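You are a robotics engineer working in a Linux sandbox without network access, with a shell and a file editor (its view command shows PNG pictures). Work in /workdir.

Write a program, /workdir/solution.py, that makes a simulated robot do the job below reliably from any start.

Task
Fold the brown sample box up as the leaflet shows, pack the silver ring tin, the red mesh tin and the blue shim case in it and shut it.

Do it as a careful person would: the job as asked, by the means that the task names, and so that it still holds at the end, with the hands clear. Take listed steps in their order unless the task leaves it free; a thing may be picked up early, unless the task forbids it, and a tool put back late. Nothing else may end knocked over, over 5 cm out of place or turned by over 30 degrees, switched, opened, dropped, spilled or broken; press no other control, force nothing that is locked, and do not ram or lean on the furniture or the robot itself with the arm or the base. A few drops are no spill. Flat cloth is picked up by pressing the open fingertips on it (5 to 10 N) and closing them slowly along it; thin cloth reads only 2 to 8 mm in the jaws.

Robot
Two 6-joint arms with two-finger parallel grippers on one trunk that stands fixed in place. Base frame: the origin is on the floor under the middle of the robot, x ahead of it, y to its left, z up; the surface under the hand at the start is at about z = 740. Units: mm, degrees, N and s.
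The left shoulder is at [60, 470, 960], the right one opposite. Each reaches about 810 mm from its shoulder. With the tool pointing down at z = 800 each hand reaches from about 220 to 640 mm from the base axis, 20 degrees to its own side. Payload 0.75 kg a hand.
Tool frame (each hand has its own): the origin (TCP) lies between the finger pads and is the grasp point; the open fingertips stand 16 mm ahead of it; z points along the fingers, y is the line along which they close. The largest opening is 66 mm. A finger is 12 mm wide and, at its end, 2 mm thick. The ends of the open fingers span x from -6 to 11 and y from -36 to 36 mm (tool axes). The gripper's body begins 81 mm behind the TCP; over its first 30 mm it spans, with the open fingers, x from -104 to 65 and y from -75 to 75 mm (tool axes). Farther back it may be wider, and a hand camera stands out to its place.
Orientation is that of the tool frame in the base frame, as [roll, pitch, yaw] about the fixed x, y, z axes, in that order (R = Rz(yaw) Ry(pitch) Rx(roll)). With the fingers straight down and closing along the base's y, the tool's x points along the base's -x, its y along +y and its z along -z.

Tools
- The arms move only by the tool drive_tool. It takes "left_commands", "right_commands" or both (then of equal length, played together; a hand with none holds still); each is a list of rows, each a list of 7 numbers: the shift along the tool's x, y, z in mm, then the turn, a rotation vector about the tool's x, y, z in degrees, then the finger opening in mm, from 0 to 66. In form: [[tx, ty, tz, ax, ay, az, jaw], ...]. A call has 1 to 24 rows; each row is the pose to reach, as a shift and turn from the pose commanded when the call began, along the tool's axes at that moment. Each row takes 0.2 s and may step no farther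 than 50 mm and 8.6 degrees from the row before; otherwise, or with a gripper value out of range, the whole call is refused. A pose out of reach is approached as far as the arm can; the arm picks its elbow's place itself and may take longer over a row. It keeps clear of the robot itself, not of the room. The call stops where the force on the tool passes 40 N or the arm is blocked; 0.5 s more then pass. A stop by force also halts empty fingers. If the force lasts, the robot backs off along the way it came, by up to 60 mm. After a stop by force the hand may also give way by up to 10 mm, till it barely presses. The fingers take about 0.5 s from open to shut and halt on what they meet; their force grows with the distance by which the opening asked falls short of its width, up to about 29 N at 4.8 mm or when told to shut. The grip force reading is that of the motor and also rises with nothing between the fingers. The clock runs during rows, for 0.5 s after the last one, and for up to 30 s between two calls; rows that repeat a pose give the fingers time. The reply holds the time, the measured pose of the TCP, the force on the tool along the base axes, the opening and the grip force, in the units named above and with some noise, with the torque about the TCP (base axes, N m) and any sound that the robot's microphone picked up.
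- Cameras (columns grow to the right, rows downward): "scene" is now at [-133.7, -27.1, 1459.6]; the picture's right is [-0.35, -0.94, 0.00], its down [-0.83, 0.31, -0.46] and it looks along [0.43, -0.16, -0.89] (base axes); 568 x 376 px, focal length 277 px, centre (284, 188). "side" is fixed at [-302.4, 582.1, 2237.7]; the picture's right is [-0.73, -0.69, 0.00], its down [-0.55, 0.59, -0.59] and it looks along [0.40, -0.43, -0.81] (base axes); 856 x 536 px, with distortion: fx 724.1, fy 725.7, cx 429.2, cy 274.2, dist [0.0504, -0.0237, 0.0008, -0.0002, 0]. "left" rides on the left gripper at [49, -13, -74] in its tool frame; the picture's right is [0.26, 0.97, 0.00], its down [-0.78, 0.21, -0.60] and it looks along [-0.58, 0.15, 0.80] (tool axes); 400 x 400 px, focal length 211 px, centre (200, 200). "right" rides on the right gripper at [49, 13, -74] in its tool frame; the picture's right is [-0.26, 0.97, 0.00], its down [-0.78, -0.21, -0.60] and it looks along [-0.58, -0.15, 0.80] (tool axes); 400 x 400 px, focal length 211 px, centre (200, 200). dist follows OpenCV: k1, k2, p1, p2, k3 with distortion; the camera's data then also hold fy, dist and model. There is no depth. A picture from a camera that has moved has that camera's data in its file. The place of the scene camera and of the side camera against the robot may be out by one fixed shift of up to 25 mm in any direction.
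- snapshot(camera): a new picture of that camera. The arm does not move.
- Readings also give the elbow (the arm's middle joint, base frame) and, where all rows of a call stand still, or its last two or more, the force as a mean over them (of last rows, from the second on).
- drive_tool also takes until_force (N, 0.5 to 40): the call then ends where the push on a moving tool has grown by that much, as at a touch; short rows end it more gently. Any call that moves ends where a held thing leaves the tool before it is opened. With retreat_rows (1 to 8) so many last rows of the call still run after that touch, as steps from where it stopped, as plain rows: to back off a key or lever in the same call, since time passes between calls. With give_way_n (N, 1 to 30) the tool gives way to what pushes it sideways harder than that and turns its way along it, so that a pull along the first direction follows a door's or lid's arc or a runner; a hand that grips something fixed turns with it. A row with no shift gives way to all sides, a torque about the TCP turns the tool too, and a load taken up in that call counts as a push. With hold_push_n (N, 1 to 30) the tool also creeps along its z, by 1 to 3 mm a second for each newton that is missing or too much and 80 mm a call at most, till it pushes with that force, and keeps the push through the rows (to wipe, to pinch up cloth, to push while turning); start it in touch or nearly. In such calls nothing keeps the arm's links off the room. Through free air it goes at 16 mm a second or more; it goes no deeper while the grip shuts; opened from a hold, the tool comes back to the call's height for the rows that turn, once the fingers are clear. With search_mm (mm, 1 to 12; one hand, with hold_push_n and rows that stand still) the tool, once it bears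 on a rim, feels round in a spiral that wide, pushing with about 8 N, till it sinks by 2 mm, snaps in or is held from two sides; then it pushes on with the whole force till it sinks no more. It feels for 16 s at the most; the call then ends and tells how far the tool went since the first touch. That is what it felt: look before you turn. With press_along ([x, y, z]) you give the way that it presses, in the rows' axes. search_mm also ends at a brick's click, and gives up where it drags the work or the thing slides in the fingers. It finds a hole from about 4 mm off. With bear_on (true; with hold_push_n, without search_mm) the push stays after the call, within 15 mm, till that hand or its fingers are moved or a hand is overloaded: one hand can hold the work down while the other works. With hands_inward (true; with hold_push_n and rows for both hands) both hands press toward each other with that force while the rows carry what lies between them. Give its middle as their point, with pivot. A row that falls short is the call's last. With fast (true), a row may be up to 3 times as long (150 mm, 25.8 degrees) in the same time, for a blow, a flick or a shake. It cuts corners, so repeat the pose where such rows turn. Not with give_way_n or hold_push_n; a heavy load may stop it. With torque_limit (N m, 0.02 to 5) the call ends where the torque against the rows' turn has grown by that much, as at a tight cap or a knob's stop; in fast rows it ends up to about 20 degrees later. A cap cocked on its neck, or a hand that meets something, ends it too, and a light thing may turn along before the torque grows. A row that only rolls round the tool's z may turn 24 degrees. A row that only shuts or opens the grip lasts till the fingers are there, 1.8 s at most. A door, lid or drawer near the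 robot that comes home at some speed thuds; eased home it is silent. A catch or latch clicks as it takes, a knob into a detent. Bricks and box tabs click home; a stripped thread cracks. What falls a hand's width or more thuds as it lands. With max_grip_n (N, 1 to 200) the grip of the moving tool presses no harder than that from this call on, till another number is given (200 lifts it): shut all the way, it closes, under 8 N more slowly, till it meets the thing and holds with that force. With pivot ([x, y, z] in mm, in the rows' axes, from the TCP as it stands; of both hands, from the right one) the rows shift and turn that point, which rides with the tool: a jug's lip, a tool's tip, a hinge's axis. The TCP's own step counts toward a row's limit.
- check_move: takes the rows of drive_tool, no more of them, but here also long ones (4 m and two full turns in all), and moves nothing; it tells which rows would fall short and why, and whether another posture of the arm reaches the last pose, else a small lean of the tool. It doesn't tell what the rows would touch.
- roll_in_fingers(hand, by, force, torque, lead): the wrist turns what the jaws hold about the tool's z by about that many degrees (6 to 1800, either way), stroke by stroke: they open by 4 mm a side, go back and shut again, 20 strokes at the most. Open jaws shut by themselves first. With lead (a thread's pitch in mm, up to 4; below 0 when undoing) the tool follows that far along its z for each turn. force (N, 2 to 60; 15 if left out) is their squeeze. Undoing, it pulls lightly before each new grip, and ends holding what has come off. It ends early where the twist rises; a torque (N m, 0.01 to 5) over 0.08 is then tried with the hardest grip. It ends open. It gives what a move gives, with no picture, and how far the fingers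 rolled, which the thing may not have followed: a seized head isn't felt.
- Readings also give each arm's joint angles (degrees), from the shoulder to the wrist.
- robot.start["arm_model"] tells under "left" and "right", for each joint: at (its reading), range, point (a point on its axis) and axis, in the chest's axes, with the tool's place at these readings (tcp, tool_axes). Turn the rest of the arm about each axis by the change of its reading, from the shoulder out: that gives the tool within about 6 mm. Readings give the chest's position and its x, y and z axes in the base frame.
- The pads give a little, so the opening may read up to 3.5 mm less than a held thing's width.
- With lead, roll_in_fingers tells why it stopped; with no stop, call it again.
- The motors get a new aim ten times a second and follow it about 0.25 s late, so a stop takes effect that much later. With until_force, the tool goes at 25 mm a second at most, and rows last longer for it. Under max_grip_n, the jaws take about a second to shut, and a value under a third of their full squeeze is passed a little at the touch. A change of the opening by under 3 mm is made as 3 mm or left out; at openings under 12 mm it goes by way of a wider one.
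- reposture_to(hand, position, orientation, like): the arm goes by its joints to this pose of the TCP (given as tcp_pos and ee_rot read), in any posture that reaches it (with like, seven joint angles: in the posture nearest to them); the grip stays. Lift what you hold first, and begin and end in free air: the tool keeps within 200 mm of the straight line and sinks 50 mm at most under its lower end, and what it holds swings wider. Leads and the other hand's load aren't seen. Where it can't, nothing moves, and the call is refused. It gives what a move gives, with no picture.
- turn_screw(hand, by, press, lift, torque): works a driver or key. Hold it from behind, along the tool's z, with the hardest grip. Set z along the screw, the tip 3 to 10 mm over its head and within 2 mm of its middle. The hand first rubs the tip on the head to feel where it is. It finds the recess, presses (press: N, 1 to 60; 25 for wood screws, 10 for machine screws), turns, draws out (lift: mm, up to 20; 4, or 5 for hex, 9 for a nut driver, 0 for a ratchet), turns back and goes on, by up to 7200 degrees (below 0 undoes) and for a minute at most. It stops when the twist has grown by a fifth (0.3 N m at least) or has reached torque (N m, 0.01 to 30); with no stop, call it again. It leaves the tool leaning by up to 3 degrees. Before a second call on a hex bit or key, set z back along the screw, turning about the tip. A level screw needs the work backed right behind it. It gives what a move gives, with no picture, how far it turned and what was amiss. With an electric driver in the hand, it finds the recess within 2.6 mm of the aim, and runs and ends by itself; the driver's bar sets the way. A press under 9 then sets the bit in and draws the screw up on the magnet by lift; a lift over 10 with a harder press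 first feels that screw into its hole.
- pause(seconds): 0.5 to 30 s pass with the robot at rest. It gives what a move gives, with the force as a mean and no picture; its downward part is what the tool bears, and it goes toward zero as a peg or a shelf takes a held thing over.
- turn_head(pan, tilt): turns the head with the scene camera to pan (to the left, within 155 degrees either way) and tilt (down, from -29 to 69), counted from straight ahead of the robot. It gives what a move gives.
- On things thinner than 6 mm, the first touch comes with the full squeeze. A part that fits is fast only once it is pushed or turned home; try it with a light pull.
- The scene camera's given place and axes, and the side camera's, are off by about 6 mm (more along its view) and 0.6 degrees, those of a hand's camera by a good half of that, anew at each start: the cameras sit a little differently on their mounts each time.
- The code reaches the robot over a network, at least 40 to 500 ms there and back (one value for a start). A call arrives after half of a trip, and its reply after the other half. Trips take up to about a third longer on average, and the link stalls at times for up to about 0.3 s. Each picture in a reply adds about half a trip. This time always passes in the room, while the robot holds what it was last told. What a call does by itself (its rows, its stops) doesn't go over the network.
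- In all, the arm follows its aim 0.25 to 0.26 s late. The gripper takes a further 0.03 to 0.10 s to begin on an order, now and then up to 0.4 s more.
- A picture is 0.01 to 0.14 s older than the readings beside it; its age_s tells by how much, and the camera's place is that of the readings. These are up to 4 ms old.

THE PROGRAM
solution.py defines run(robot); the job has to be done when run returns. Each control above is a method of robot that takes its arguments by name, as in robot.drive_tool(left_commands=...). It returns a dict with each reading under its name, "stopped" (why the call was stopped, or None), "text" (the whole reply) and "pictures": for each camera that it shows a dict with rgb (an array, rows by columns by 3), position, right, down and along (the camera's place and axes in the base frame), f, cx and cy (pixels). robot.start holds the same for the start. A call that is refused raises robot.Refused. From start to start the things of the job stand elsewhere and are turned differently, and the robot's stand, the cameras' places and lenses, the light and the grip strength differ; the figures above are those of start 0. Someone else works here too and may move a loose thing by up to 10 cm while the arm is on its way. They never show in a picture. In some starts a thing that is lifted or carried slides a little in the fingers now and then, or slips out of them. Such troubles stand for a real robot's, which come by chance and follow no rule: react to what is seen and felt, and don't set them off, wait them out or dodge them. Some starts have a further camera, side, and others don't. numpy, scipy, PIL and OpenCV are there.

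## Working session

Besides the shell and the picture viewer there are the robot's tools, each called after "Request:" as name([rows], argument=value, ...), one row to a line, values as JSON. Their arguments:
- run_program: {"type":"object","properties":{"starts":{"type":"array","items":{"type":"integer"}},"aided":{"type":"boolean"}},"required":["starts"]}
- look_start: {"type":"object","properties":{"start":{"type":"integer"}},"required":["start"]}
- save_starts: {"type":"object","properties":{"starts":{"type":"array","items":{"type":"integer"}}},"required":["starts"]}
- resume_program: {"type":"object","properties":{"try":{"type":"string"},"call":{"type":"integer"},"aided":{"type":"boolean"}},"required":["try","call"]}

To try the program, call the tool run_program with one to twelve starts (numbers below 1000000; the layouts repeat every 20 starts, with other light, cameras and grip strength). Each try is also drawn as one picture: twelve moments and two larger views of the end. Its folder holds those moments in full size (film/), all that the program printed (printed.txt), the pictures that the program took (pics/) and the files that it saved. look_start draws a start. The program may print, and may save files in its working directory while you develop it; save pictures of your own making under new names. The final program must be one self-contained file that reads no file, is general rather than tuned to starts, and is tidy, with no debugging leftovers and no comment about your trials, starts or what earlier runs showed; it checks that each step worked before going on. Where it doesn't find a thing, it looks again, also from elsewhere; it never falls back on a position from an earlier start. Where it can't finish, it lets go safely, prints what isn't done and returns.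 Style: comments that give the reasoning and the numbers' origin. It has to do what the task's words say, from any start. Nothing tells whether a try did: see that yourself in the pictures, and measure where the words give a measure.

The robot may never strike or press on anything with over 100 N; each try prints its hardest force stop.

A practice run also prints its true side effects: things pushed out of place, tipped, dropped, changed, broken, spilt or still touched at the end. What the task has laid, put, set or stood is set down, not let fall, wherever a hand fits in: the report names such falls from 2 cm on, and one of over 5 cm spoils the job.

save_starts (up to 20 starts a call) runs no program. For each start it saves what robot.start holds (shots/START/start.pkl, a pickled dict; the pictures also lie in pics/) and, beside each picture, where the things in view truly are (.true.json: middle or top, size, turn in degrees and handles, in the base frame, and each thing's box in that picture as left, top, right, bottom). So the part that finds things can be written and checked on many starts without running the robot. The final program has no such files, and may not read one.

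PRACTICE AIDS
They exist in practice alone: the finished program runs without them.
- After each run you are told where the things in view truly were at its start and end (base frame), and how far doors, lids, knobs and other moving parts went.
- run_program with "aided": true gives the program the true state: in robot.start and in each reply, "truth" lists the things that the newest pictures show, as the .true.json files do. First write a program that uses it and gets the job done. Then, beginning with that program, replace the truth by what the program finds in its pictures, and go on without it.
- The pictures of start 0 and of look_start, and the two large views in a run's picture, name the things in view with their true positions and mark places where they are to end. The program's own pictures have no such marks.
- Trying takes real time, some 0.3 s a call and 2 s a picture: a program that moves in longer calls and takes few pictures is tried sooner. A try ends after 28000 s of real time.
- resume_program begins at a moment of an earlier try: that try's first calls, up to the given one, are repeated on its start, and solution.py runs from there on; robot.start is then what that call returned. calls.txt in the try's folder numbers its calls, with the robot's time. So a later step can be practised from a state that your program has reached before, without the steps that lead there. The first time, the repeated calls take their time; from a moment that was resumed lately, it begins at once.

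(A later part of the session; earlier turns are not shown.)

```bash
cd /workdir && cat src/30_box.py src/40_vision.py
```

```text
# ---------------------------------------------------------------- the box

CARD = 3.0
TABLE = 740.0


def across(half):
    """Whole outline of a panel that is symmetric about the box's long axis."""
    return half + [(u, -v) for u, v in reversed(half)]


def die_line():
    """The flat blank: u runs from the base's middle toward the lid, v to the left (mm,
    measured in rectified pictures). name: (parent, a point of the hinge, the way the
    panel leaves it, outline)."""
    panels = {
        "base": (None, (0, 0), (1, 0), across([(69.2, 91.5), (-69, 91.5)])),
        "front": ("base", (-69, 0), (-1, 0), across([(-69, 92.7), (-112, 92.7)])),
        "top": ("front", (-112, 0), (-1, 0), across([(-112, 88.7), (-118.7, 88.3)])),
        "inner": ("top", (-118.7, 0), (-1, 0),
                  across([(-118.7, 88.3), (-159, 85.6), (-159, 67), (-162, 65), (-162, 35), (-159, 33)])),
        "back": ("base", (69.2, 0), (1, 0), across([(112.3, 91), (69.2, 91)])),
        "lid": ("back", (112.3, 0), (1, 0), across([(240.1, 86.8), (112.3, 86.8)])),
        "flap": ("lid", (240.1, 0), (1, 0), across([(275.1, 70.3), (240.1, 82.5)]))}
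    for name, s in (("left", 1), ("right", -1)):
        for part, parent, hinge, way, outline in (
                ("side", "base", (0, 91.5), (0, 1), [(65.7, 91.5), (65.7, 134.2), (-65.7, 134.2), (-65.7, 91.5)]),
                ("front ear", f"{name} side", (-65.7, 113.5), (-1, 0),
                 [(-65.7, 95), (-65.7, 132.3), (-100.8, 132.3), (-120.8, 122.3), (-120.8, 95)]),
                ("back ear", f"{name} side", (65.7, 113.5), (1, 0),
                 [(116.5, 94.5), (116.5, 122.5), (97, 132.3), (65.7, 132.3), (65.7, 94.5)]),
                ("wing", "lid", (185, 87), (0, 1),
                 [(233.2, 87), (220.4, 121.7), (157.9, 121.7), (142.1, 113.6), (130.5, 105.4),
                  (123.1, 97.1), (119.8, 87)])):
            panels[f"{name} {part}"] = (parent, (hinge[0], hinge[1] * s), (way[0], way[1] * s),
                                        [(u, v * s) for u, v in outline[::s]])
    return {name: Panel(*data) for name, data in panels.items()}


class Panel:
    """One stiff panel, in flat coordinates on the card's middle plane."""

    def __init__(self, parent, hinge, way, outline):
        self.parent, self.hinge, self.way = parent, vec(*hinge, 0), vec(*way, 0)
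        self.axis = np.cross(self.way, Z)       # a positive turn lifts the panel
        self.corners = np.array([(u, v, 0.0) for u, v in outline])
        self.width = ((self.corners - self.hinge) @ self.way).max()
        points, tangents = [], []
        for a, b in zip(self.corners, np.roll(self.corners, -1, 0)):
            length = np.linalg.norm(b - a)
            if length > 8:
                places = np.linspace(3, length - 3, 1 + int((length - 6) / 5))
                points += [a + (b - a) * d / length for d in places]
                tangents += [(b - a) / length] * len(places)
        self.rim, self.tangent = np.array(points), np.array(tangents)
        self.outward = np.cross(self.tangent, Z)
        low, high = self.corners.min(0), self.corners.max(0)
        inside = [(u, v, 0) for u in np.arange(low[0], high[0], 7) for v in np.arange(low[1], high[1], 7)
                  if cv2.pointPolygonTest(np.float32(outline), (u, v), False) > 0]
        self.grid = np.array([*inside, *self.rim, *self.corners])
        hull = cv2.convexHull(np.float32(outline))[:, 0]
        sides = unit(np.roll(hull, -1, 0) - hull)[:, ::-1] * (1, -1)
        self.fence = np.vstack([sides.T, -(sides * hull).sum(1)])

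    def blocks(self, eye, points):
        """Which of the points it hides from the eye (flat coordinates, outline taken as convex)."""
        beyond = points[:, 2] * np.sign(eye[2]) < -CARD / 2
        crossing = points + (eye - points) * (points[:, 2:] / np.where(beyond, points[:, 2] - eye[2], 1)[:, None])
        return beyond & ((crossing[:, :2] @ self.fence[:2] + self.fence[2]).max(1) < 0)


PANELS = die_line()
# The creases once the front wall is locked over the front ears.
TRAY = {"front": 90, "top": 90, "inner": 90, "left side": 89, "right side": 89, "left front ear": 90, "right front ear": 90}


class Box:
    """The box as it is believed to be: its base's place on the table and each crease's angle."""

    def __init__(self, x, y, yaw, angles=None):
        self.place = vec(x, y, yaw)
        self.angles = dict.fromkeys(PANELS, 0.0) if angles is None else dict(angles)

    def but(self, place=None, **angles):
        return Box(*(self.place if place is None else place), {**self.angles, **angles})

    def folding(self, angles, step=7.0):
        """The box at even steps on the way to these crease angles."""
        count = 1 + int(max(abs(angle - self.angles[name]) for name, angle in angles.items()) / step)
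        return [self.but(**{name: self.angles[name] + (angle - self.angles[name]) * k / count
                            for name, angle in angles.items()}) for k in range(1, count + 1)]

    def sprung(self, held):
        """The box after creases have been held at these angles: they give 11 degrees
        elastically and keep two thirds of the rest."""
        return self.but(**{name: max(self.angles[name], 0.66 * (angle - 11)) for name, angle in held.items()})

    def near(self, place, mm, degrees):
        return np.hypot(*(place - self.place)[:2]) < mm and abs(place[2] - self.yaw) < degrees

    def lies_at(self, point):
        """Whether there is flat card at this point of the bench."""
        points = self.points()
        return np.hypot(*(points[points[:, 2] < TABLE + 5, :2] - point[:2]).T).min() < 6

    @property
    def yaw(self):
        return self.place[2]

    def point(self, u, v, height=0.0):
        return vec(*self.place[:2], TABLE) + turn(Z, self.yaw) @ vec(u, v, height)

    def local(self, point):
        return (point - self.point(0, 0)) @ turn(Z, self.yaw)

    def frames(self):
        """name: (rotation, shift) that take a panel's flat coordinates into the room.
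        The base's own angle is that by which it rocks up about its back edge."""
        rocked, edge = turn(Z, self.yaw) @ turn(Y, self.angles["base"]), PANELS["back"].hinge
        frames = {"base": (rocked, self.point(*edge[:2], CARD / 2) - rocked @ edge)}
        for name, panel in PANELS.items():
            if panel.parent:
                rotation, shift = frames[panel.parent]
                fold = turn(panel.axis, self.angles[name])
                frames[name] = rotation @ fold, shift + rotation @ (panel.hinge - fold @ panel.hinge)
        return frames

    def on(self, name, out, along=0.0, above=0.0):
        """A point of a panel: `out` from its hinge, `along` it, `above` its middle plane."""
        panel = PANELS[name]
        rotation, shift = self.frames()[name]
        return shift + rotation @ (panel.hinge + out * panel.way + along * np.abs(panel.axis) + above * Z)

    def way(self, name):
        return self.frames()[name][0] @ PANELS[name].way

    def normal(self, name):
        return self.frames()[name][0][:, 2]

    def points(self, raised=False):
        """Points over all panels, or only over what stands up from the table."""
        points = np.vstack([PANELS[name].grid @ rotation.T + shift
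                            for name, (rotation, shift) in self.frames().items()])
        return points[points[:, 2] > TABLE + 5] if raised else points

    def rims(self):
        """Points round each panel's middle plane, and the same with tangents, outward
        directions and normals."""
        parts = []
        for name, (rotation, shift) in self.frames().items():
            panel = PANELS[name]
            parts.append(np.stack([panel.rim @ rotation.T + shift, panel.tangent @ rotation.T,
                                   panel.outward @ rotation.T, 0 * panel.rim + rotation[:, 2]]))
        return np.concatenate(parts, 1)

    def hides(self, eye, points):
        return np.any([PANELS[name].blocks((eye - shift) @ rotation, (points - shift) @ rotation)
                       for name, (rotation, shift) in self.frames().items()], 0)

    def cover(self, camera, shape):
        """Mask of the pixels that the box covers."""
        mask = np.zeros(shape, np.uint8)
        for name, (rotation, shift) in self.frames().items():
            for face in (-CARD / 2, CARD / 2):
                corners = camera.in_front((PANELS[name].corners + face * Z) @ rotation.T + shift)
                if len(corners) > 2:
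                    cv2.fillPoly(mask, [np.int32((camera.project(corners) - 0.5) * 4)], 1, shift=2)
        return mask


# ---------------------------------------------------------------- seeing

class Camera:
    """A pinhole camera; the columns of `axes` are right, down and along."""

    def __init__(self, position, axes, lens=(211.0, 200.0, 200.0)):
        self.position, self.axes, self.lens = position, axes, lens

    def depth(self, points):
        return (points - self.position) @ self.axes[:, 2]

    def project(self, points):
        p = (points - self.position) @ self.axes
        return p[..., :2] / np.maximum(p[..., 2:], 1.0) * self.lens[0] + self.lens[1:]

    def in_front(self, polygon, near=15.0):
        """The part of a polygon that lies in front of the camera."""
        kept, depth = [], self.depth(polygon) - near
        for a, b, da, db in zip(polygon, np.roll(polygon, -1, 0), depth, np.roll(depth, -1)):
            if da > 0:
                kept.append(a)
            if da * db < 0:
                kept.append(a + (b - a) * da / (da - db))
        return np.array(kept)

    def moved(self, change):
        """Shifted (mm) and turned (degrees) along the room's axes."""
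        return Camera(self.position + change[:3], from_rotvec(change[3:]) @ self.axes, self.lens)

    def normals(self, points, tangents):
        """Pixels of edge points, and the picture's unit normals to the edge there."""
        pixels = self.project(points)
        t = self.project(points + 0.1 * tangents) - pixels
        return pixels, unit(np.stack([-t[:, 1], t[:, 0]], 1) + 1e-12)


class Picture:
    """A picture with its camera and the colour measures that the searches use."""

    def __init__(self, rgb, camera, hands=()):
        self.rgb, self.camera, self.hands = np.asarray(rgb, np.float32), camera, hands
        self.light = self.rgb.mean(2)
        # Card is the only large thing with much more red than blue, in sun or shade.
        self.brown = (self.rgb[..., 0] - self.rgb[..., 2]) / (3 * self.light + 30)
        # The robot and its fingers are nearly black.
        self.dark = 0.42 * np.percentile(self.light, 92)

    def robot(self):
        """Mask of the dark pixels where the hands should show; shadows can be as dark."""
        near = np.zeros(self.light.shape, np.uint8)
        for hand in self.hands:
            for part in (finger_points(hand, [1]), finger_points(hand, [-1]), hand.p + BODY @ hand.axes.T):
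                part = part[self.camera.depth(part) > 12]
                if len(part) > 2:
                    cv2.fillConvexPoly(near, cv2.convexHull(np.int32(self.camera.project(part))), 1)
        dark = cv2.dilate(near, np.ones((21, 21))) * (self.light < self.dark)
        return cv2.dilate(dark, np.ones((7, 7))) > 0

    def plan(self, image, centre, half, pitch, height):
        """The image seen from straight above on a level plane: rows along x, columns
        along y. What the picture does not show is NaN."""
        x, y = (np.arange(-int(h / pitch), int(h / pitch) + 1) * pitch + c for c, h in zip(centre, half))
        points = np.stack(np.broadcast_arrays(x[:, None], y[None, :], height), -1)
        return sample(image, self.camera.project(points)), x, y


def sample(image, pixels):
    return map_coordinates(image, [pixels[..., 1] - 0.5, pixels[..., 0] - 0.5], order=1, cval=np.nan)


def strongest_drop(image, pixels, normals, reach):
    """Along each normal: where the image falls most steeply, and by how much over 3 px."""
    places = np.arange(-reach - 2, reach + 2.01, 0.5)
    line = sample(image, pixels[:, None] + places[None, :, None] * normals[:, None])
    drop = np.nan_to_num(line[:, :-8] + line[:, 2:-6] - line[:, 6:-2] - line[:, 8:]) / 2
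    best = drop.argmax(1)
    inner = np.clip(best, 1, drop.shape[1] - 2)
    a, b, c = (drop[np.arange(len(best)), inner + k] for k in (-1, 0, 1))
    shift = places[4:-4][inner] + 0.25 * (a - c) / np.minimum(a - 2 * b + c, -1e-6)
    return pixels + shift[:, None] * normals, np.where(best == inner, b, 0)


def cauchy(scale, priors):
    """Robust weights for edge residuals; the last `priors` residuals keep their weight."""
    def weights(error):
        w = 1 / (1 + (error / scale) ** 2)
        w[-priors:] = 1
        return w
    return weights


def search_blank(picture, box, reach, yaws):
    """Coarse search for the box round its believed place: the best match of its
    silhouette with the brown of the picture. Gives the place and the match (1 is perfect)."""
    pitch, half = 3.0, 330.0
    brown, x, y = picture.plan(picture.brown, box.place[:2], (half + reach,) * 2, pitch, TABLE + CARD)
    light = picture.plan(picture.light, box.place[:2], (half + reach,) * 2, pitch, TABLE + CARD)[0]
    seen = np.nan_to_num(light) > picture.dark
    near = seen & (np.hypot(x[:, None] - box.place[0] - 50, y[None, :] - box.place[1]) < 260 + reach / 2)
    if near.sum() < 300:
        return box.place, 0.0
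    low, high = np.percentile(brown[near], (12, 93))
    card = np.where(seen, np.clip((2 * brown - low - high) / max(high - low, 0.06) * 2, -1, 1), 0).astype(np.float32)
    size = 2 * int(half / pitch) + 1
    above = Camera(vec(0, 0, TABLE + 1e5), np.array([[0, 1, 0], [1, 0, 0], [0, 0, -1.0]]),
                   (1e5 / pitch, size / 2, size / 2))
    best = (-1.0, box.place)
    for yaw in yaws:
        inside = np.float32(box.but((0, 0, yaw)).cover(above, (size, size)))
        border = cv2.dilate(inside, np.ones((17, 17))) - inside
        match = cv2.matchTemplate(card, inside - 1.5 * border, cv2.TM_CCORR)
        shown = cv2.matchTemplate(np.float32(seen), inside + 1.5 * border, cv2.TM_CCORR)
        match /= shown + 0.1 * inside.sum()
        i, j = np.unravel_index(match.argmax(), match.shape)
        best = max(best, (match[i, j], vec(x[i + size // 2], y[j + size // 2], yaw)), key=lambda b: b[0])
    return best[1], best[0]


def find_bench_end(picture):
    """The y at which the light bench gives way to the dark gap beside the cart."""
    light, _, y = picture.plan(picture.light, (450, BENCH_END), (200, 130), 2.0, TABLE)
    drop = np.median(np.nan_to_num(light[:, :-4] - light[:, 4:]), 0)
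    if drop.max() < 0.5 * picture.dark:
        raise Trouble("the bench's end is not to be seen")
    return y[2 + drop.argmax()]


class Outline:
    """The box's silhouette against the bench, as expected and as found in one picture."""

    def __init__(self, picture, camera, box, reach):
        points, tangents, outward, normal = box.rims()
        pixels, normals = camera.normals(points, tangents)
        normals *= np.sign(((camera.project(points + 0.1 * outward) - pixels) * normals).sum(1))[:, None]
        # Of the card's two faces, the one that shows farther out makes the silhouette.
        self.face = CARD / 2 * np.sign(((camera.project(points + 0.1 * normal) - pixels) * normals).sum(1))
        pixels = camera.project(points + self.face[:, None] * normal)
        cover = box.cover(camera, picture.light.shape).astype(np.float32)
        free = np.all([sample(cover, pixels + d * normals) < 0.5 for d in (2.5, 5)], 0)
        expected = free & (camera.depth(points) > 25) & (sample(picture.light, pixels + 3 * normals) > picture.dark)
        found, drop = strongest_drop(picture.brown, pixels, normals, reach)
        self.good = expected & (drop > 0.035) & (sample(picture.light, found + 3 * normals) > picture.dark)
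        self.expected, self.found, self.normals = expected, found[self.good], normals[self.good]

    def error(self, camera, box):
        points, _, _, normal = box.rims()[:, self.good]
        pixels = camera.project(points + self.face[self.good, None] * normal)
        return ((pixels - self.found) * self.normals).sum(1)


def fit_camera(picture, camera, box, reaches):
    """The camera's pose from a box that is known. Also gives the covariance of that
    pose and the number of outline points that agree with it to a pixel."""
    change, spread = np.zeros(6), vec(15, 15, 15, 4, 4, 4)
    for reach in reaches:
        outline = Outline(picture, camera.moved(change), box, reach)
        if outline.good.sum() < 20:
            return camera, None, 0
        change, information = gauss_newton(
            lambda c: np.r_[outline.error(camera.moved(c), box), c / spread], change, 3, cauchy(max(reach / 5, 0.6), 6))
    camera = camera.moved(change)
    return camera, np.linalg.inv(information), int((np.abs(outline.error(camera, box)) < 1).sum())


def fit_place(picture, box, reaches=(12, 7, 4, 3)):
    """The box's place, and the angles of its raised panels, from one calibrated picture.
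    Also gives the share of the expected outline that agrees, and that in points."""
    raised = [name for name, angle in box.angles.items() if abs(angle) > 5]
    spread = np.r_[15, 15, 5, np.full(len(raised), 2.0)]

    def changed(c):
        return box.but(box.place + c[:3], **{name: box.angles[name] + d for name, d in zip(raised, c[3:])})
    change = np.zeros(len(spread))
    for reach in reaches:
        outline = Outline(picture, picture.camera, changed(change), reach)
        if outline.good.sum() < 15:
            return box, 0.0, 0
        change, _ = gauss_newton(lambda c: np.r_[outline.error(picture.camera, changed(c)), c / spread],
                                 change, 2, cauchy(max(reach / 5, 1.0), len(spread)))
    agreeing = int((np.abs(outline.error(picture.camera, changed(change))) < 2).sum())
    return changed(change), agreeing / outline.expected.sum(), agreeing


class Evidence:
    """What a hand's picture says for or against a state of the box: its edges, of light
    and of colour, and where it shows card. `box` need be only roughly right."""

    def __init__(self, picture, box):
        self.camera, self.size = picture.camera, picture.light.shape[0]
        layers = [cv2.GaussianBlur(layer, (0, 0), 1.1) for layer in (np.log(picture.light + 15), 4 * picture.brown)]
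        self.slopes = np.stack([np.stack(np.gradient(layer)[::-1], -1) for layer in layers], -2)
        self.open = ~picture.robot()
        self.faint = 0.02 + 1.5 * np.median(np.linalg.norm(self.slopes[self.open], axis=(1, 2)))
        covered, bright = box.cover(self.camera, self.open.shape) > 0, picture.light > 1.5 * picture.dark
        card = np.percentile(picture.brown[covered & self.open], 70) if (covered & self.open).any() else 0.15
        bench = np.percentile(picture.brown[bright], 15)
        self.card = np.clip((picture.brown - bench) / max(card - bench, 0.08) * 4 - 2, -1, 1) * self.open

    def edges(self, box):
        """For each rim point of the box: how far the picture speaks for it (to 0.65) or
        against it (to -0.35); 0 if it is not in view."""
        points, tangents, outward, normal = box.rims()
        across = np.cross(unit(points - self.camera.position), tangents)
        # Of the card's two faces, the one that shows farther out makes the contour.
        face = np.sign((across * outward).sum(1) * (across * normal).sum(1))
        pixels, normals = self.camera.normals(points + 0.4 * CARD * face[:, None] * normal, tangents)
        column, row = np.clip(pixels, 0, self.size - 1).astype(int).T
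        depth = self.camera.depth(points)
        seen = (depth > 25) & (np.abs(pixels - self.size / 2).max(1) < self.size / 2 - 3) & self.open[row, column]
        seen[seen] = ~box.hides(self.camera.position, points[seen])
        slopes = self.slopes[row[seen], column[seen]]
        along = (np.einsum("nij,nj->ni", slopes, normals[seen]) ** 2).sum(1)
        strength = along / (0.6 * along + 0.4 * (slopes ** 2).sum((1, 2)) + self.faint ** 2)
        # Rim points that fall together in the picture share the credit for an edge.
        crowd = np.exp(-cdist(pixels[seen], pixels[seen], "sqeuclidean") / 18).sum(1)
        score = np.zeros(len(points))
        score[seen] = (strength - 0.35) * 1.5 / crowd
        return score

    def support(self, box):
        return self.edges(box).sum() + 0.03 * self.card[box.cover(self.camera, self.open.shape) > 0].sum()

    def best(self, boxes):
        return max(boxes, key=self.support)


def fit_angles(picture, box, ranges):
    """The angles of some creases, each sought within its (low, high), with the box's place
    refined along with them. Creases in a chain are tried in every combination."""
    evidence = Evidence(picture, box)
    for name, (low, high) in ranges.items():
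        for child in (other for other in ranges if PANELS[other].parent == name):
            box = evidence.best(box.but(**{name: a, child: b}) for a in np.arange(low, high + 1, 5.0)
                                for b in np.arange(ranges[child][0], ranges[child][1] + 1, 6.0))
        box = evidence.best(box.but(**{name: a}) for a in np.arange(low, high + 1, 2.5))
    for step in (1.5, 1, 0.6):
        for way in np.diag((1, 1, 0.4)):
            box = evidence.best(box.but(box.place + d * step * way) for d in (0, -1, 1))
        for name, limits in ranges.items():
            box = evidence.best(box.but(**{name: np.clip(box.angles[name] + d * step, *limits)})
                                for d in (0, -1, 1, -2, 2))
    return box


def finger_edges(jaw):
    """Three straight silhouette edges of each finger (tool axes; measured in the hand
    pictures), as points with tangents that keep the finger on one side."""
    points, tangents = [], []
    for a, b, places in ((vec(8.47, 0, TIP), vec(-1.57, 0, TIP), np.linspace(0.25, 0.75, 6)),
                         (vec(-1.57, 0, TIP), vec(-17.23, 4.16, -30), np.linspace(0.08, 0.9, 14)),
                         (vec(15.72, 16.89, -20), vec(8.47, 1, TIP), np.linspace(0.1, 0.92, 14))):
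        for s in (1, -1):
            points += [(a + (b - a) * f + Y * jaw / 2) * (1, s, 1) for f in places]
            tangents += [s * unit(b - a) * (1, s, 1)] * len(places)
    return np.array(points), np.array(tangents)


MOUNT_SPREAD = vec(3.3, 3.3, 3.3, 0.3, 0.3, 0.3)     # a good half of 6 mm and 0.6 degrees


def fit_mount(arm, shots):
    """How the camera sits on the hand, from the fingers in (picture, opening) pairs."""
    hand, mount = Pose(np.zeros(3), np.eye(3)), np.zeros(6)
    for reach in (18, 10, 6, 3, 3):
        edges = []
        for picture, jaw in shots:
            points, tangents = finger_edges(jaw)
            pixels, normals = arm.camera(hand, mount).normals(points, tangents)
            found, rise = strongest_drop(-picture.light, pixels, normals, reach)
            good = (rise > 25) & (sample(picture.light, found - 3 * normals) < picture.dark)
            edges.append((points[good], found[good], normals[good]))
        points, found, normals = map(np.vstack, zip(*edges))

        def residuals(m):
            return np.r_[((arm.camera(hand, m).project(points) - found) * normals).sum(1), m / MOUNT_SPREAD]
        mount, _ = gauss_newton(residuals, mount, 3, cauchy(max(reach / 4, 0.6), 6))
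    if (np.abs(residuals(mount)[:-6]) < 0.7).sum() < 40:
        raise Trouble(f"the {arm.name} camera does not show its fingers clearly")
    return mount


def fit_offsets(arms, views, place):
    """Both arms' joint offsets and the blank's place, from the camera poses measured
    against the blank: (arm, joint readings, blank's place used, camera, covariance)."""
    play = np.diag(vec(0.5, 0.5, 0.5, 0.15, 0.15, 0.15) ** 2)       # backlash in the joints
    spread = np.tile(vec(2, 1.5, 1.5, 4, 4, 4), 2)
    whitening = [np.linalg.inv(np.linalg.cholesky(view[4] + play)) for view in views]

    def residuals(x):
        errors = []
        for (arm, read, used, camera, _), white in zip(views, whitening):
            model = arm.camera(arm.true_pose(read, x[:12].reshape(2, 6)[arms.index(arm)]))
            back = turn(Z, used[2] - x[14])
            position = back @ (model.position - vec(*x[12:14], 0)) + vec(*used[:2], 0)
            errors.append(white @ np.r_[position - camera.position, to_rotvec(back @ model.axes @ camera.axes.T)])
        return np.r_[np.concatenate(errors), x[:12] / spread, (x[12:] - place) / (25, 25, 5)]
    x, _ = gauss_newton(residuals, np.r_[arms[0].offset, arms[1].offset, place], 4, cauchy(3.0, 15))
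    arms[0].offset, arms[1].offset = x[:6], x[6:12]
    return x[12:], np.abs(residuals(x)[:-15]).reshape(-1, 6).max(1)
```

```bash
cd /workdir && cat src/50_items.py src/60_job.py
```

```text
# ---------------------------------------------------------------- the things to pack

THICK = 18.0        # all three are this high
SEEN = 0.25         # a true match scores 0.75 or more from near by, a false one under 0.15


class Item:
    """A thing to pack, known by the coloured band on its top. `band` holds that band's
    inner and outer radius, or for the oblong case its inner and outer half sizes;
    `berth` is its place in the box."""

    def __init__(self, name, colour, width, length, band, berth):
        self.name, self.colour, self.width, self.length = name, colour, width, length
        self.band, self.berth = band, berth
        self.round = width == length
        self.wide = min(width + 16, OPEN)       # the opening with which to go down round it
        self.white_rim = self.round and band[1] < width / 2 - 3
        self.place = None           # x, y and the heading across its width
        self.floor = TABLE

    def centre(self):
        return vec(*self.place[:2], self.floor + THICK / 2)

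    def points(self, place=None):
        """Points over its top and foot."""
        x, y, yaw = self.place if place is None else place
        a, b = (g.ravel() for g in np.meshgrid(np.linspace(-1, 1, 9), np.linspace(-1, 1, 9)))
        if self.round:
            shrink = np.maximum(abs(a), abs(b)) / np.maximum(np.hypot(a, b), 1e-9)
            a, b = a * shrink, b * shrink
        flat = np.stack([a * self.width / 2, b * self.length / 2, 0 * a], 1) @ turn(Z, yaw).T
        return np.vstack([flat + vec(x, y, self.floor + h) for h in (0, THICK / 2, THICK)])

    def pattern(self, pitch, yaw):
        """Kernel that gives the band's mean less that of the white top beside it."""
        steps = np.arange(-int(38 / pitch), int(38 / pitch) + 1) * pitch
        x, y = steps[:, None], steps[None, :]
        a, b = abs(x * cos(yaw) + y * sin(yaw)), abs(y * cos(yaw) - x * sin(yaw))

        def within(size):
            beyond = np.hypot(a, b) - size if self.round else np.maximum(a - size[0], b - size[1])
            return np.clip(0.5 - beyond / pitch, 0, 1)
        band = within(self.band[1]) - within(self.band[0])
        white = within(self.band[0]) - within(np.subtract(self.band[0], 6))
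        if self.white_rim:
            white = white + within(self.width / 2 - 1) - within(self.band[1])
        return np.float32(band / band.sum() - white / white.sum())

    def match(self, picture, tint, centre, half, pitch, yaws, floor):
        """Pattern match over a window of the plane of the item's top: the map of the
        best score, of the heading that gave it, and the map's x and y."""
        plan, x, y = picture.plan(tint, centre, np.add(half, 38), pitch, floor + THICK)
        yaws = np.zeros(1) if self.round else yaws
        scores = np.array([cv2.matchTemplate(np.float32(np.nan_to_num(plan)), self.pattern(pitch, yaw), cv2.TM_CCORR)
                           for yaw in yaws])
        margin = int(38 / pitch)
        return scores.max(0), yaws[scores.argmax(0)], x[margin:-margin], y[margin:-margin]

    def all_round(self, picture, tint, place, floor):
        """Contrast of the band that two thirds of its way round reach (the ring tin's
        band has a gap); this tells one blue thing from the other."""
        ways = np.array([level(a) for a in range(0, 360, 10)])

        def round_at(size):
            reach = size if self.round else 1 / (np.abs(ways[:, :2]) / size).max(1, keepdims=True)
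            points = (ways * reach) @ turn(Z, place[2]).T + vec(*place[:2], floor + THICK)
            return np.nan_to_num(sample(tint, picture.camera.project(points)))
        beside = round_at(np.subtract(self.band[0], 3.5))
        if self.white_rim:
            beside = np.maximum(beside, round_at(self.band[1] + 3.5))
        return np.percentile(round_at(np.mean(self.band, 0)) - beside, 35)

    def search(self, picture, centre, half, floor=TABLE):
        """The item's place within a window, and how well it matches there."""
        red, green, blue = np.moveaxis(picture.rgb, 2, 0)
        # Taking off a share of green-against-blue keeps the brown card from counting as red.
        tint = blue - red if self.colour == "blue" else red - green - 0.7 * np.abs(green - blue)
        tint = tint / (3 * picture.light + 30)
        neutral = np.median(tint[picture.light >= np.percentile(picture.light, 85)])
        tint = np.clip((tint - neutral) / 0.2, 0, 1)
        coarse, yaws, x, y = self.match(picture, tint, centre, half, 1.5, np.arange(-90, 90, 7.5), floor)
        found = []
        for _ in range(4):
            i, j = np.unravel_index(coarse.argmax(), coarse.shape)
            fine, fine_yaws, fine_x, fine_y = self.match(picture, tint, (x[i], y[j]), (3, 3), 0.5,
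                                                         yaws[i, j] + np.arange(-6, 6.1, 1), floor)
            k = np.unravel_index(fine.argmax(), fine.shape)
            place = vec(fine_x[k[0]], fine_y[k[1]], fine_yaws[k])
            found.append((place, self.all_round(picture, tint, place, floor)))
            coarse[np.hypot(x[:, None] - x[i], y[None, :] - y[j]) < 15] = -1
        return max(found, key=lambda f: f[1])


# ---------------------------------------------------------------- the job

CRUISE = TABLE + 130        # TCP height that clears the box's walls and the items
# The arms reach the card only in a narrow band between the robot's plate, the cart and the
# leaflet, so the box is slid to a station for each group of folds: x, y and heading of its base,
# and how far that may go along with the bench before a hand runs out of reach.
STATIONS = {"sides": ((394, -47, -1), (-60, 60)), "ears": ((394, -47, -1), (-25, 48)),
            "front": ((443, -42, 19), (-25, 35)), "flap": ((315, -180, 50), (-25, 35)),
            "lid": ((311, -10, 11), (-40, 35))}
LEFT_SIDINGS = vec((248, 156, 90), (330, 153, 0))
RIGHT_SIDINGS = vec((280, -370, 0), (270, -440, 0))
SETTING_TIME = 9
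FOLD_JAW = 40.0
EDGE_PUSH = 14.0


class Job:
    def __init__(self, robot):
        self.rig = Rig(robot)
        self.left, self.right = self.rig.arms
        self.box = None
        self.ring = Item("silver ring tin", "blue", 54, 54, (15, 20), (-13, 48))
        self.mesh = Item("red mesh tin", "red", 46, 46, (20, 23), (-16, -51))
        self.case = Item("blue shim case", "blue", 40, 60, ((15.5, 25), (19.5, 29.5)), (30, -7))
        self.items = self.ring, self.mesh, self.case

    # ---- getting about

    def other(self, arm):
        return self.left if arm is self.right else self.right

    def on_bench(self, place):
        """A place that goes with the bench, wherever along it the robot stands."""
        return place + self.left.aside * Y

    def station(self, name):
        place, follows = STATIONS[name]
        return vec(*place) + np.clip(self.left.aside, *follows) * Y

    @staticmethod
    def home(arm):
        """Beside the work, out of the other hand's and the head camera's way."""
        return Pose(vec(290, 250, 930), tool(-45)) if arm.side > 0 else Pose(vec(265, -340, 930), tool(30))

    def travel(self, arm, pose, height=CRUISE, step=25.0):
        """Up, across and down to a pose. If that way comes near the box, the room or the
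        other hand, it is taken higher or its middle is pushed aside."""
        other = self.other(arm)
        busy, things = cKDTree(other.bulk(other.aim)), cKDTree(self.obstacles())

        def crowding(p):
            bulk = arm.bulk(p)
            return max(0, 8 - min(arm.room(p), clearance(busy, bulk) - 20, clearance(things, bulk) - 12,
                                  10 + arm.spare(p))) ** 2
        best = (np.inf, None)
        for detour, (aside, more) in enumerate(product(range(5), (0, 45, 90))):
            start, over = (arm.aloft(p, height + more) for p in (arm.aim, pose))
            across = arm.swing(start, over)
            if aside:
                middle = across[len(across) // 2]
                middle = middle.but((-60 * X, 50 * Y * arm.side, vec(330, -170, middle.p[2]) - middle.p,
                                     vec(-60, 90 * arm.side, 30))[aside - 1])
                across = arm.swing(start, middle) + arm.swing(middle, over)
            up = arm.between(arm.aim, start, 25) if start is not arm.aim else []
            down = arm.between(over, pose, step)
            # Near its ends a way may have to be tight, so only what lies between them is weighed.
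            cost = 25 * detour + sum(map(crowding, up[1:] + across + arm.between(over, pose, 25)[:-2]))
            best = min(best, (cost, up + self.rig.line(arm, across, 40, start) + down), key=lambda b: b[0])
            if best[0] <= 25 * (detour + 1):
                break
        if detour: note("travel", sys._getframe(1).f_code.co_name, detour, best[0])
        self.rig.play({arm: best[1] + [pose]})

    def go_home(self, arm):
        if np.linalg.norm(arm.aim.p - self.home(arm).p) > 1:
            self.travel(arm, self.home(arm))
        if not arm.pinned:
            self.rig.pin(arm, self.home(arm))

    def back_off(self):
        """Ease off, let go, draw the fingers back the way they point and go home."""
        for arm in (self.right, self.left):
            if arm.aim.p[2] < CRUISE + 50:
                loose = arm.aim.but(jaw=min(arm.opening + 12, OPEN), force=NO_FORCE)
                back = max((loose.but(-50 * loose.axes[:, 2]), loose.but(50 * Z)), key=lambda p: min(arm.spare(p), 0))
                with suppress(Trouble):
                    self.rig.move(arm, arm.aim.but(force=NO_FORCE), loose, loose, loose, back, step=8)
        for arm in (self.right, self.left):
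            with suppress(Trouble):
                self.go_home(arm)

    def persist(self, step, *arguments, tries=4):
        """Do a step. Each step begins by looking, so after a mishap it can simply begin again."""
        for left in reversed(range(tries)):
            try:
                return step(*arguments)
            except Trouble as trouble:
                print(f"{step.__name__}: {trouble}")
                note("TROUBLE", step.__name__, trouble, ang())
                self.back_off()
                if not left:
                    raise

    def choose(self, arm, options, make_path, work=None):
        """The first option whose path is comfortably in reach and keeps the hand's body off the
        bench, the things, the room and the other hand (where it is, or at the poses of its
        coming `work`); failing that, the best one."""
        other, things = self.other(arm), cKDTree(self.obstacles())
        busy = cKDTree(np.vstack([other.bulk(pose) for pose in work or [other.aim]]))

        def margins(pose):
            body, bulk = pose.p + BODY @ pose.axes.T, arm.bulk(pose)
            return (body[:, 2].min() - TABLE - 12, clearance(things, body) - 8, clearance(busy, bulk) - 20,
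                    arm.room(pose) + 3)
        best = (-7, None, None)
        for option in options:
            path = make_path(*option)
            if not path:
                continue
            whole = path + [pose.at_height(max(CRUISE, pose.p[2])) for pose in (path[0], path[-1])]
            rolls = np.array([arm.reading_for(pose)[5] for pose in whole])
            margin = min(3 * (min(map(arm.spare, whole)) - 1), (170 - np.abs(rolls).max()) / 2.5)
            debug(option, margin, path, margins)
            if margin > best[0] and np.ptp(rolls) < 240:
                margin = min(margin, np.min([margins(pose) for pose in path[::-3] + path[:1]]))
                best = max(best, (margin, option, path), key=lambda b: b[0])
                if margin > 12:
                    break
        if best[0] < 12: note("choose", sys._getframe(1).f_code.co_name, best[0], [o for o in best[1] or [] if np.ndim(o) == 0])
        if best[2] is None:
            raise Trouble(f"the {arm.name} hand has no room to work")
        return best[1:]

    @staticmethod
    def viewpoint(arm, target, axes, distance):
        """Pose from which the target shows in the half of the picture that the fingers leave free."""
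        camera = arm.camera(Pose(np.zeros(3), axes))
        return Pose(target - camera.position - distance * unit(camera.axes @ vec(0, -0.4, 1)), axes)

    # ---- finding the blank and calibrating on it

    def get_ready(self):
        for arm in self.rig.arms:
            self.rig.pin(arm, self.home(arm))
            self.go_home(arm)
        self.rig.take(self.rig.robot.turn_head(pan=-8, tilt=56))

    def spot_blank(self):
        """First, rough places of the bench's end and of the blank, from the head camera."""
        picture = self.rig.overview()
        self.left.aside = self.right.aside = find_bench_end(picture) - BENCH_END
        place, match = search_blank(picture, Box(*self.on_bench(vec(350, -120, 0))), 220, np.arange(-75, 76, 3))
        if match < 0.5:
            raise Trouble("the flat box is not to be seen")
        return place

    def calibration_views(self, arm):
        """Varied views of the blank, the first from high up, that the arm can take."""
        s, middle = arm.side, self.box.point(45, 0)
        toward = heading(arm.shoulder - middle)
        views = []
        for yaw, lean, u, distance in ((90, 10, 45, 310), (60, 30, 100, 230), (10, 25, 20, 230), (120, 20, 0, 220),
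                                       (35, 0, -20, 250), (90, 35, -40, 180), (80, 15, 130, 200), (-15, 10, 0, 210)):
            for more in (0, 8, 16, 24):
                pose = self.viewpoint(arm, self.box.point(u, 30 * s), tool(-s * yaw, lean + more, toward), distance)
                if arm.spare(pose) > 4 and arm.room(pose) > 25:
                    views.append(pose)
                    break
        return views

    def calibrate(self):
        rig = self.rig
        self.get_ready()
        first = self.spot_blank()
        self.box, views = Box(*first), []
        for arm in (self.right, self.left):
            poses = self.calibration_views(arm)
            self.travel(arm, poses[0])
            shots = [(rig.picture(arm), arm.opening)]
            rig.move(arm, *[poses[0].but(jaw=34)] * 3)
            arm.mount = fit_mount(arm, shots + [(rig.picture(arm), arm.opening)])
            for pose in poses:
                self.travel(arm, pose, height=0)
                picture = rig.picture(arm)
                place, reaches = self.box.place, (12, 7, 4, 3)
                if sum(view[0] is arm for view in views) < 2:
                    place, _ = search_blank(picture, self.box, 75, self.box.yaw + np.arange(-15, 16, 3))
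                    reaches = (20,) + reaches
                camera, covariance, agreeing = fit_camera(picture, picture.camera, self.box.but(place), reaches)
                if agreeing > 60:
                    views.append((arm, arm.read, place, camera, covariance))
                    self.box.place, misfit = fit_offsets(rig.arms, views, first)
                    for each in rig.arms:
                        each.aim = each.true_pose(each.joints).but(jaw=each.aim.jaw)
                note("view", arm.name, agreeing, camera.position - picture.camera.position, self.box.place)
            self.go_home(arm)
            note(arm.name, arm.offset, arm.mount, misfit)
        # The head camera is out by as much at the bench's end as it proved to be at the blank.
        self.left.aside = self.right.aside = self.left.aside + self.box.place[1] - first[1]
        note("aside", self.left.aside, self.box.place - first)
```

```bash
cd /workdir && cat src/62_items.py src/64_hold.py
```

```text
    # ---- finding, lifting and setting down the items

    def nearer_arm(self, point):
        return self.left if point[1] > -60 else self.right

    def good_view(self, arm, target, distance, slant=0):
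        """A pose, as upright as the reach allows, that shows the target."""
        toward, things = heading(arm.shoulder - target), cKDTree(self.obstacles())

        def view(more, lean, yaw):
            pose = self.viewpoint(arm, target, tool(-arm.side * yaw, lean, toward), distance + more)
            return [pose] if clearance(things, finger_points(pose)) > 25 else None
        return self.choose(arm, product((0, 40, 80), sorted(range(0, 41, 10), key=lambda lean: abs(lean - slant)),
                                        (80, 55, 30)), view)[1][0]

    def look_from(self, arm, target, distance, slant=0):
        self.travel(arm, self.good_view(arm, target, distance, slant))
        return self.rig.picture(arm)

    def survey(self, wanted):
        """Look over the bench from one place after another until the wanted items are found."""
        missing = set(wanted)
        for item in wanted:
            item.place = None
        stops = [(self.left, 350, 80), (self.right, 300, -340), (self.left, 500, 60), (self.left, 270, 130),
                 (self.left, 330, -40), (self.right, 400, -230), (self.right, 240, -440), (self.right, 290, -150)]
        if missing == {self.mesh}:
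            stops.sort(key=lambda stop: stop[0] is self.left)
        for arm, x, y in stops:
            picture = self.look_from(arm, self.on_bench(vec(x, y, TABLE)), 260)
            for item in list(missing):
                place, score = item.search(picture, (420, -150), (260, 400))
                note("survey", item.name, place, score)
                if score > SEEN:
                    item.place, item.floor = place, TABLE + CARD * self.box.lies_at(place)
                    missing.remove(item)
            self.go_home(arm)
            if not missing:
                return
        raise Trouble("not found: " + ", ".join(item.name for item in missing))

    def obstacles(self, but=None):
        return np.vstack([vec(0, 0, 0)[None]] + ([self.box.points(raised=True)] if self.box else [])
                         + [item.points() for item in self.items if item is not but and item.place is not None])

    @staticmethod
    def grasp_pose(item, place, floor, yaw, lean, jaw):
        """The fingers straddle the item with their lowest corners 4 mm over its foot."""
        axes = tool(yaw, lean, yaw)
        pose = tip_at(vec(*place[:2], floor + 4 + 5 * abs(sin(lean))), axes, jaw)
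        return pose.but(level(yaw) * -5 * sin(lean))

    def grasps(self, arm, item, place, floor, lean, jaw):
        """(cost, yaw) of the ways to hold the item there that are in reach and keep clear."""
        obstacles, ways = cKDTree(self.obstacles(but=item)), []
        for yaw in range(-180, 180, 15) if item.round else (place[2] - 90, place[2] + 90):
            pose = self.grasp_pose(item, place, floor, yaw, lean, jaw)
            spare = min(arm.spare(pose), arm.spare(pose.but(55 * Z)))
            if spare > 2 and arm.room(pose) > 8:
                room = obstacles.query(hand_points(pose))[0].min()
                if room > 3:
                    roll = arm.reading_for(pose)[5]
                    ways.append((3 * max(0, 14 - room) + max(0, 12 - spare) + abs(roll) / 15, yaw, roll))
        return ways

    def planner(self, arm, item, goal, floor):
        """Function that gives, for a place of the item, the lean and the yaws with which to
        take it there and set it down at the goal; None if there is no way."""
        puts = {lean: self.grasps(arm, item, goal, floor, lean, item.width + 7) for lean in range(-40, 21, 10)}

        def plan(place):
            plans = [(abs(lean) / 2 + take[0] + put[0], lean, take[1], put[1]) for lean in puts if puts[lean]
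                     for take in self.grasps(arm, item, place, item.floor, lean, item.wide)
                     for put in puts[lean] if abs(take[2] - put[2]) < 120]
            return min(plans)[1:] if plans else None
        return plan if any(puts.values()) else None

    def take(self, arm, item, goal, floor):
        """Grip the item; gives the lean and the yaw with which to set it down, or None if
        it was not where it had been seen."""
        rig, planner = self.rig, self.planner(arm, item, goal, floor)
        if planner is None:
            raise Trouble(f"there is no room to set the {item.name} down")
        for _ in range(4):
            plan = planner(item.place)
            if plan is None:
                self.nudge(arm, item, planner)
            else:
                lean, yaw, put_yaw = plan
                pose = self.grasp_pose(item, item.place, item.floor, yaw, lean, OPEN)
                self.travel(arm, pose.but(48 * Z))
            # The last look comes from just above, as someone may have moved it meanwhile.
            place, score = item.search(rig.picture(arm), item.place[:2], (45, 45), item.floor)
            note("hover", item.name, plan, place - item.place, score)
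            if score < SEEN:
                return None
            still = np.hypot(*(place - item.place)[:2]) < 12 and abs(wrap(place[2] - item.place[2], 180)) < 10
            if plan and still:
                yaw, item.place = yaw + wrap(place[2] - item.place[2], 180), place
                break
            item.place = place
        else:
            return None
        pose = self.grasp_pose(item, item.place, item.floor, yaw, lean, item.wide)
        rig.move(arm, pose.but(22 * Z), pose.but(20 * Z), step=10)
        rig.settle(arm, 1.2)
        rig.move(arm, pose, pose, step=6)
        show(arm, "at grasp")
        if arm.true_pose().p[2] > pose.p[2] + 6:
            return None
        rig.move(arm, *[pose.but(jaw=0)] * 2, max_grip_n=20)
        show(arm, "gripped")
        return (lean, put_yaw) if self.holds(arm, item) else None

    def carry(self, arm, item, goal, floor, lean, yaw):
        """Carry the gripped item as low as the way allows, so that a slip does it no harm, and
        set it down. Tells whether it was still in the fingers then."""
        rig, start, origin = self.rig, arm.aim, (item.place, item.floor)
        end = self.grasp_pose(item, goal, floor, yaw, lean, 0)
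        obstacles = cKDTree(self.obstacles(but=item))
        load = (item.points() - start.p) @ start.axes
        for lift in (12, 28, 55, 75):       # over flat card, the other items, the box's walls
            height = start.p[2] - item.floor + TABLE + lift
            way = arm.between(start.at_height(height), end.at_height(height), 20)
            if all(clearance(obstacles, np.vstack([hand_points(p.but(jaw=item.width)), p.p + load @ p.axes.T])) > 7
                   for p in way):
                break
        try:
            rig.move(arm, start.at_height(height), step=10, resumes=0)
            rig.play({arm: way + way[-1:]}, resumes=0)
            rig.settle(arm, 1.0)
            show(arm, "over goal", lift)
            if lift > 50:
                # The soft arm comes to rest on a wall that is in the way, long before it could crush it.
                rig.move(arm, *[end.but(28 * Z)] * 2, step=6, resumes=0)
                if arm.true_pose().p[2] > arm.aim.p[2] + 7:
                    rig.move(arm, *way[::-1], start.at_height(height), start.but(28 * Z), resumes=0)
                    end, (goal, floor) = start, origin
            rig.move(arm, end.but(4 * Z), end.but(force=-2 * Z), step=6, resumes=0)
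        finally:
            # If it slips out, it has to be sought under the hand.
            hand = arm.true_pose()
            item.place = vec(*hand.tip()[:2], item.place[2] + heading(hand.axes[:, 1]) - heading(start.axes[:, 1]))
            item.floor = TABLE + CARD * self.box.lies_at(item.place)
        show(arm, "down")
        held, item.place, item.floor = self.holds(arm, item), vec(*goal), floor
        loose = end.but(jaw=item.width + 7)
        rig.move(arm, end.but(force=-1 * Z), end, loose, loose, loose, step=6)
        rig.move(arm, loose.but(18 * Z), loose.but(55 * Z), step=8)
        return held

    @staticmethod
    def holds(arm, item):
        """The pads give, so the opening reads up to 3.5 mm under the width."""
        return abs(arm.opening - item.width) < 5

    def shift_item(self, item, goal, floor, tolerance):
        """Bring an item to a place, and see that it is there."""
        rig = self.rig
        for _ in range(6):
            arm = self.nearer_arm(item.place)
            self.go_home(self.other(arm))
            set_down = False
            with suppress(Stopped):
                grip = self.take(arm, item, goal, floor)
                set_down = grip and self.carry(arm, item, goal, floor, *grip)
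            self.travel(arm, arm.aim.but(jaw=OPEN).at_height(max(arm.aim.p[2], TABLE + 85)), height=TABLE + 85)
            place, score = item.search(rig.picture(arm), item.place[:2], (60, 60), item.floor)
            note("after", set_down, item.name, place - goal, score)
            if score > SEEN:
                item.place = place
                if set_down and np.hypot(*(place - goal)[:2]) < tolerance:
                    return
            else:
                self.go_home(arm)
                self.survey([item])
        raise Trouble(f"the {item.name} could not be set in its place")

    def nudge(self, arm, item, planner):
        """An item that cannot be gripped where it lies is slid, under a fingertip, to the
        nearest place where it can."""
        start, kerbs = item.place, self.box.points(raised=item.floor > TABLE)
        things = cKDTree(np.vstack([self.obstacles(but=item), kerbs]))
        for distance, way in product((20, 45, 70, 100), map(level, range(0, 360, 30))):
            places = np.linspace(start, start + distance * way, 5)
            x, y, _ = places[-1] - self.left.aside * Y
            room = [clearance(things, item.points(place)) for place in places]
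            if 230 < x < 600 and -450 < y < 180 and min(room[1:]) > min(room[0], 5) and planner(places[-2]) and planner(places[-1]):
                break
        else:
            raise Trouble(f"there is no room to grip the {item.name}")
        tops = [vec(*place[:2], item.floor + THICK) for place in places]
        self.press(arm, self.pressing_pose(arm, [tops], (0, 15, 30, 40, 48)), 4)
        self.rig.move(arm, arm.aim.but(distance * way, force=1.5 * way - 4 * Z), step=8)
        self.lift_off(arm)
        item.place = places[-1]
        self.travel(arm, self.good_view(arm, item.centre(), 170))

    def clear_bench(self):
        """Set aside the items that lie where the box or the hands round it have to go."""
        self.survey(self.items)
        flat, tray = self.box, self.box.but(**TRAY, **{"left back ear": 90, "right back ear": 90})
        route = [flat.place, *map(self.station, ("sides", "front", "flap", "lid"))]
        swept = np.vstack([box.but(place).points() for box, a, b in zip((flat, flat, tray, tray), route, route[1:])
                           for place in np.linspace(a, b, 6)[1:]])
        waiting = [item for item in self.items if gap(swept, item.points()) < 25
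                   or (item.place[:2] > self.on_bench(vec(285, -270, 0))[:2]).all()]
        while waiting:
            moves = []
            for item in waiting:
                arm, taken = self.nearer_arm(item.place), np.vstack([self.obstacles(but=item), flat.points()])
                sidings = self.on_bench(LEFT_SIDINGS) if arm is self.left else RIGHT_SIDINGS
                moves += [(rank, item, spot) for rank, spot in enumerate(sidings if item.round else sidings[::-1])
                          if gap(taken, item.points(spot)) > 14 and self.planner(arm, item, spot, TABLE)]
            if not moves:
                raise Trouble(f"there is no room to set the {waiting[0].name} aside")
            _, item, spot = min(moves, key=lambda move: move[0])
            self.shift_item(item, spot, TABLE, 15)
            waiting.remove(item)
        for arm in self.rig.arms:
            self.go_home(arm)

    def pack(self, item):
        if item.place is None:
            self.survey([item])
        self.go_home(self.other(self.nearer_arm(item.place)))
        self.measure(self.nearer_arm(item.place), {}, 10, 0, 240, 0)
        self.shift_item(item, vec(*self.box.point(*item.berth)[:2], self.box.yaw), TABLE + CARD, 6)

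    # ---- holding the box down, sliding it and looking at it

    def pressing_pose(self, arm, ways, leans, work=None):
        """A pose that stands the shut fingers on the first point of one of these ways and can
        follow it. The hand leans to its own side, which gives reach and room for the other."""
        things = cKDTree(self.obstacles())

        def along(way, lean, aside, yaw):
            toward = heading(arm.shoulder - way[0]) - aside * arm.side
            axes = tool(toward + yaw * arm.side, lean, toward)
            path = [tip_at(point + 2 * sin(lean) * Z, axes, 0) for point in way]
            fingers = finger_points(path[0])
            if things.query(fingers[fingers[:, 2] > way[0][2] + 9])[0].min() > 5:
                return path + [path[-1].but(60 * Z)]
        return self.choose(arm, product(ways, leans, (0, 25, 50), (-90, -135, 180, 135, 90, 20)), along, work)[1][0]

    def press(self, arm, pose, newtons, brace=NO_FORCE, above=10):
        self.travel(arm, pose.but(above * Z))
        self.rig.move(arm, pose, pose.but(force=-0.7 * newtons * Z), pose.but(force=brace - newtons * Z), step=4)

    def lift_off(self, *arms):
        self.rig.play({arm: self.rig.line(arm, [arm.aim.but(force=NO_FORCE), arm.aim.but(6 * Z, force=NO_FORCE)], 3)
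                       + self.rig.line(arm, [arm.aim.but(60 * Z, force=NO_FORCE)], 20, arm.aim.but(6 * Z, force=NO_FORCE))
                       for arm in arms})

    def hold(self, arm, spots, newtons, brace=NO_FORCE, work=None):
        """Pin the box to the bench at one of these spots. The bench's friction takes only about
        a third of that force, so the hand braces against half of the push that is to come."""
        self.go_home(self.other(arm))
        ways = [[self.box.point(*spot, CARD)] for spot in spots]
        self.press(arm, self.pressing_pose(arm, ways, (25, 32, 40), work), newtons, brace)

    def locate(self, picture):
        """Update the box's place from a picture; a wider search follows if it was moved."""
        box, share, count = fit_place(picture, self.box)
        if share < 0.6 or count < 30:
            place, _ = search_blank(picture, self.box, 130, self.box.yaw + np.arange(-45, 46, 3))
            box, share, count = max((box, share, count), fit_place(picture, self.box.but(place)), key=lambda f: f[2])
        note("locate", box.place - self.box.place, box.place, share, count, ang())
        if share < 0.5 or count < 30:
            return False
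        self.box = self.box.but(box.place)
        return True

    def find_box(self, arm, u=30.0, v=0.0, distance=250):
        for du, more in ((0, 0), (50, 50), (-60, 30)):
            if self.locate(self.look_from(arm, self.box.point(u + du, v), distance + more)):
                return
        raise Trouble("the box is not to be seen")

    def gauge(self, picture, ranges):
        """Update the angles of some creases, each within its (low, high), from a picture."""
        expected, self.box = self.box, fit_angles(picture, self.box, ranges).but(self.box.place)
        true = truth_angles(); note("gauge", {k: (round(expected.angles[k]), round(self.box.angles[k]), true.get(k)) for k in ranges}, "BAD" if any(abs(self.box.angles[k] - true.get(k, self.box.angles[k])) > 7 for k in ranges) else "")
        if S.get("cheat"): self.box = self.box.but(**{k: true[k] for k in ranges if k in true})

    def measure(self, arm, ranges, u, v, distance=190, slant=30):
        """Look at the box from over (u, v), and update its place and some of its angles."""
        believed = self.box.place
        for more in (0, 60, 110):
            picture = self.look_from(arm, self.box.point(u, v, 20), distance + more, slant)
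            found = self.locate(picture)
            if ranges:
                self.gauge(picture, ranges)
                found = self.locate(picture)
            if found:
                break
        else:
            raise Trouble("the box is not to be seen")
        if not self.box.near(believed, 20, 8):
            raise Trouble("the box has moved")

    def slide(self, goal, left_spots, right_spots):
        """Slide the box under two fingertips, which grip the card better than the bench does."""
        for mm, degrees in ((14, 5), (9, 3.5), (11, 4), (12, 4.5), (12, 4.5), (12, 4.5)):
            way = goal - self.box.place
            if self.box.near(goal, mm, degrees):
                return
            for arm in self.rig.arms:
                self.go_home(arm)
            stages = [self.box.but(place) for place in np.linspace(self.box.place, goal, 4)]
            left, right = ([[box.point(*spot, CARD) for box in stages]
                            for spot in spots if self.box.lies_at(self.box.point(*spot))]
                           for spots in (left_spots, right_spots))
            right = self.pressing_pose(self.right, right, (25, 35))
            poses = self.pressing_pose(self.left, left, (25, 35), [right]), right
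            for arm, pose in zip(self.rig.arms, poses):
                self.press(arm, pose, 5)
            shifts = [[self.box.but(self.box.place + way * f).point(*self.box.local(pose.tip())) - pose.tip()
                       for f in np.linspace(0, 1, 20)] for pose in poses]
            # The lead of 3.5 N is about what the friction of the bench and the joints takes.
            self.rig.play({arm: [pose.but(d, force=3.5 * min(k / 3, 1) * unit(shift[-1]) - 5 * Z)
                                 for k, d in enumerate(shift)]
                           for arm, pose, shift in zip(self.rig.arms, poses, shifts)})
            show(self.left, "slid"), show(self.right, "slid")
            self.lift_off(*self.rig.arms)
            self.box = self.box.but(goal)
            self.go_home(self.left)
            self.find_box(self.right)
        raise Trouble("the box could not be slid into reach")

    def to_folding_place(self, station):
        self.slide(self.station(station), ((-45, 70), (-20, 112), (30, 70), (45, 112), (-20, 35), (-135, 45)),
                   ((150, -55), (130, -70), (90, -110), (30, -112), (-40, -112), (150, -30)))

    def to_front_place(self):
        self.slide(self.station("front"), ((35, 40), (15, 40)), ((-135, -50), (-95, -50), (-30, -45)))
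```

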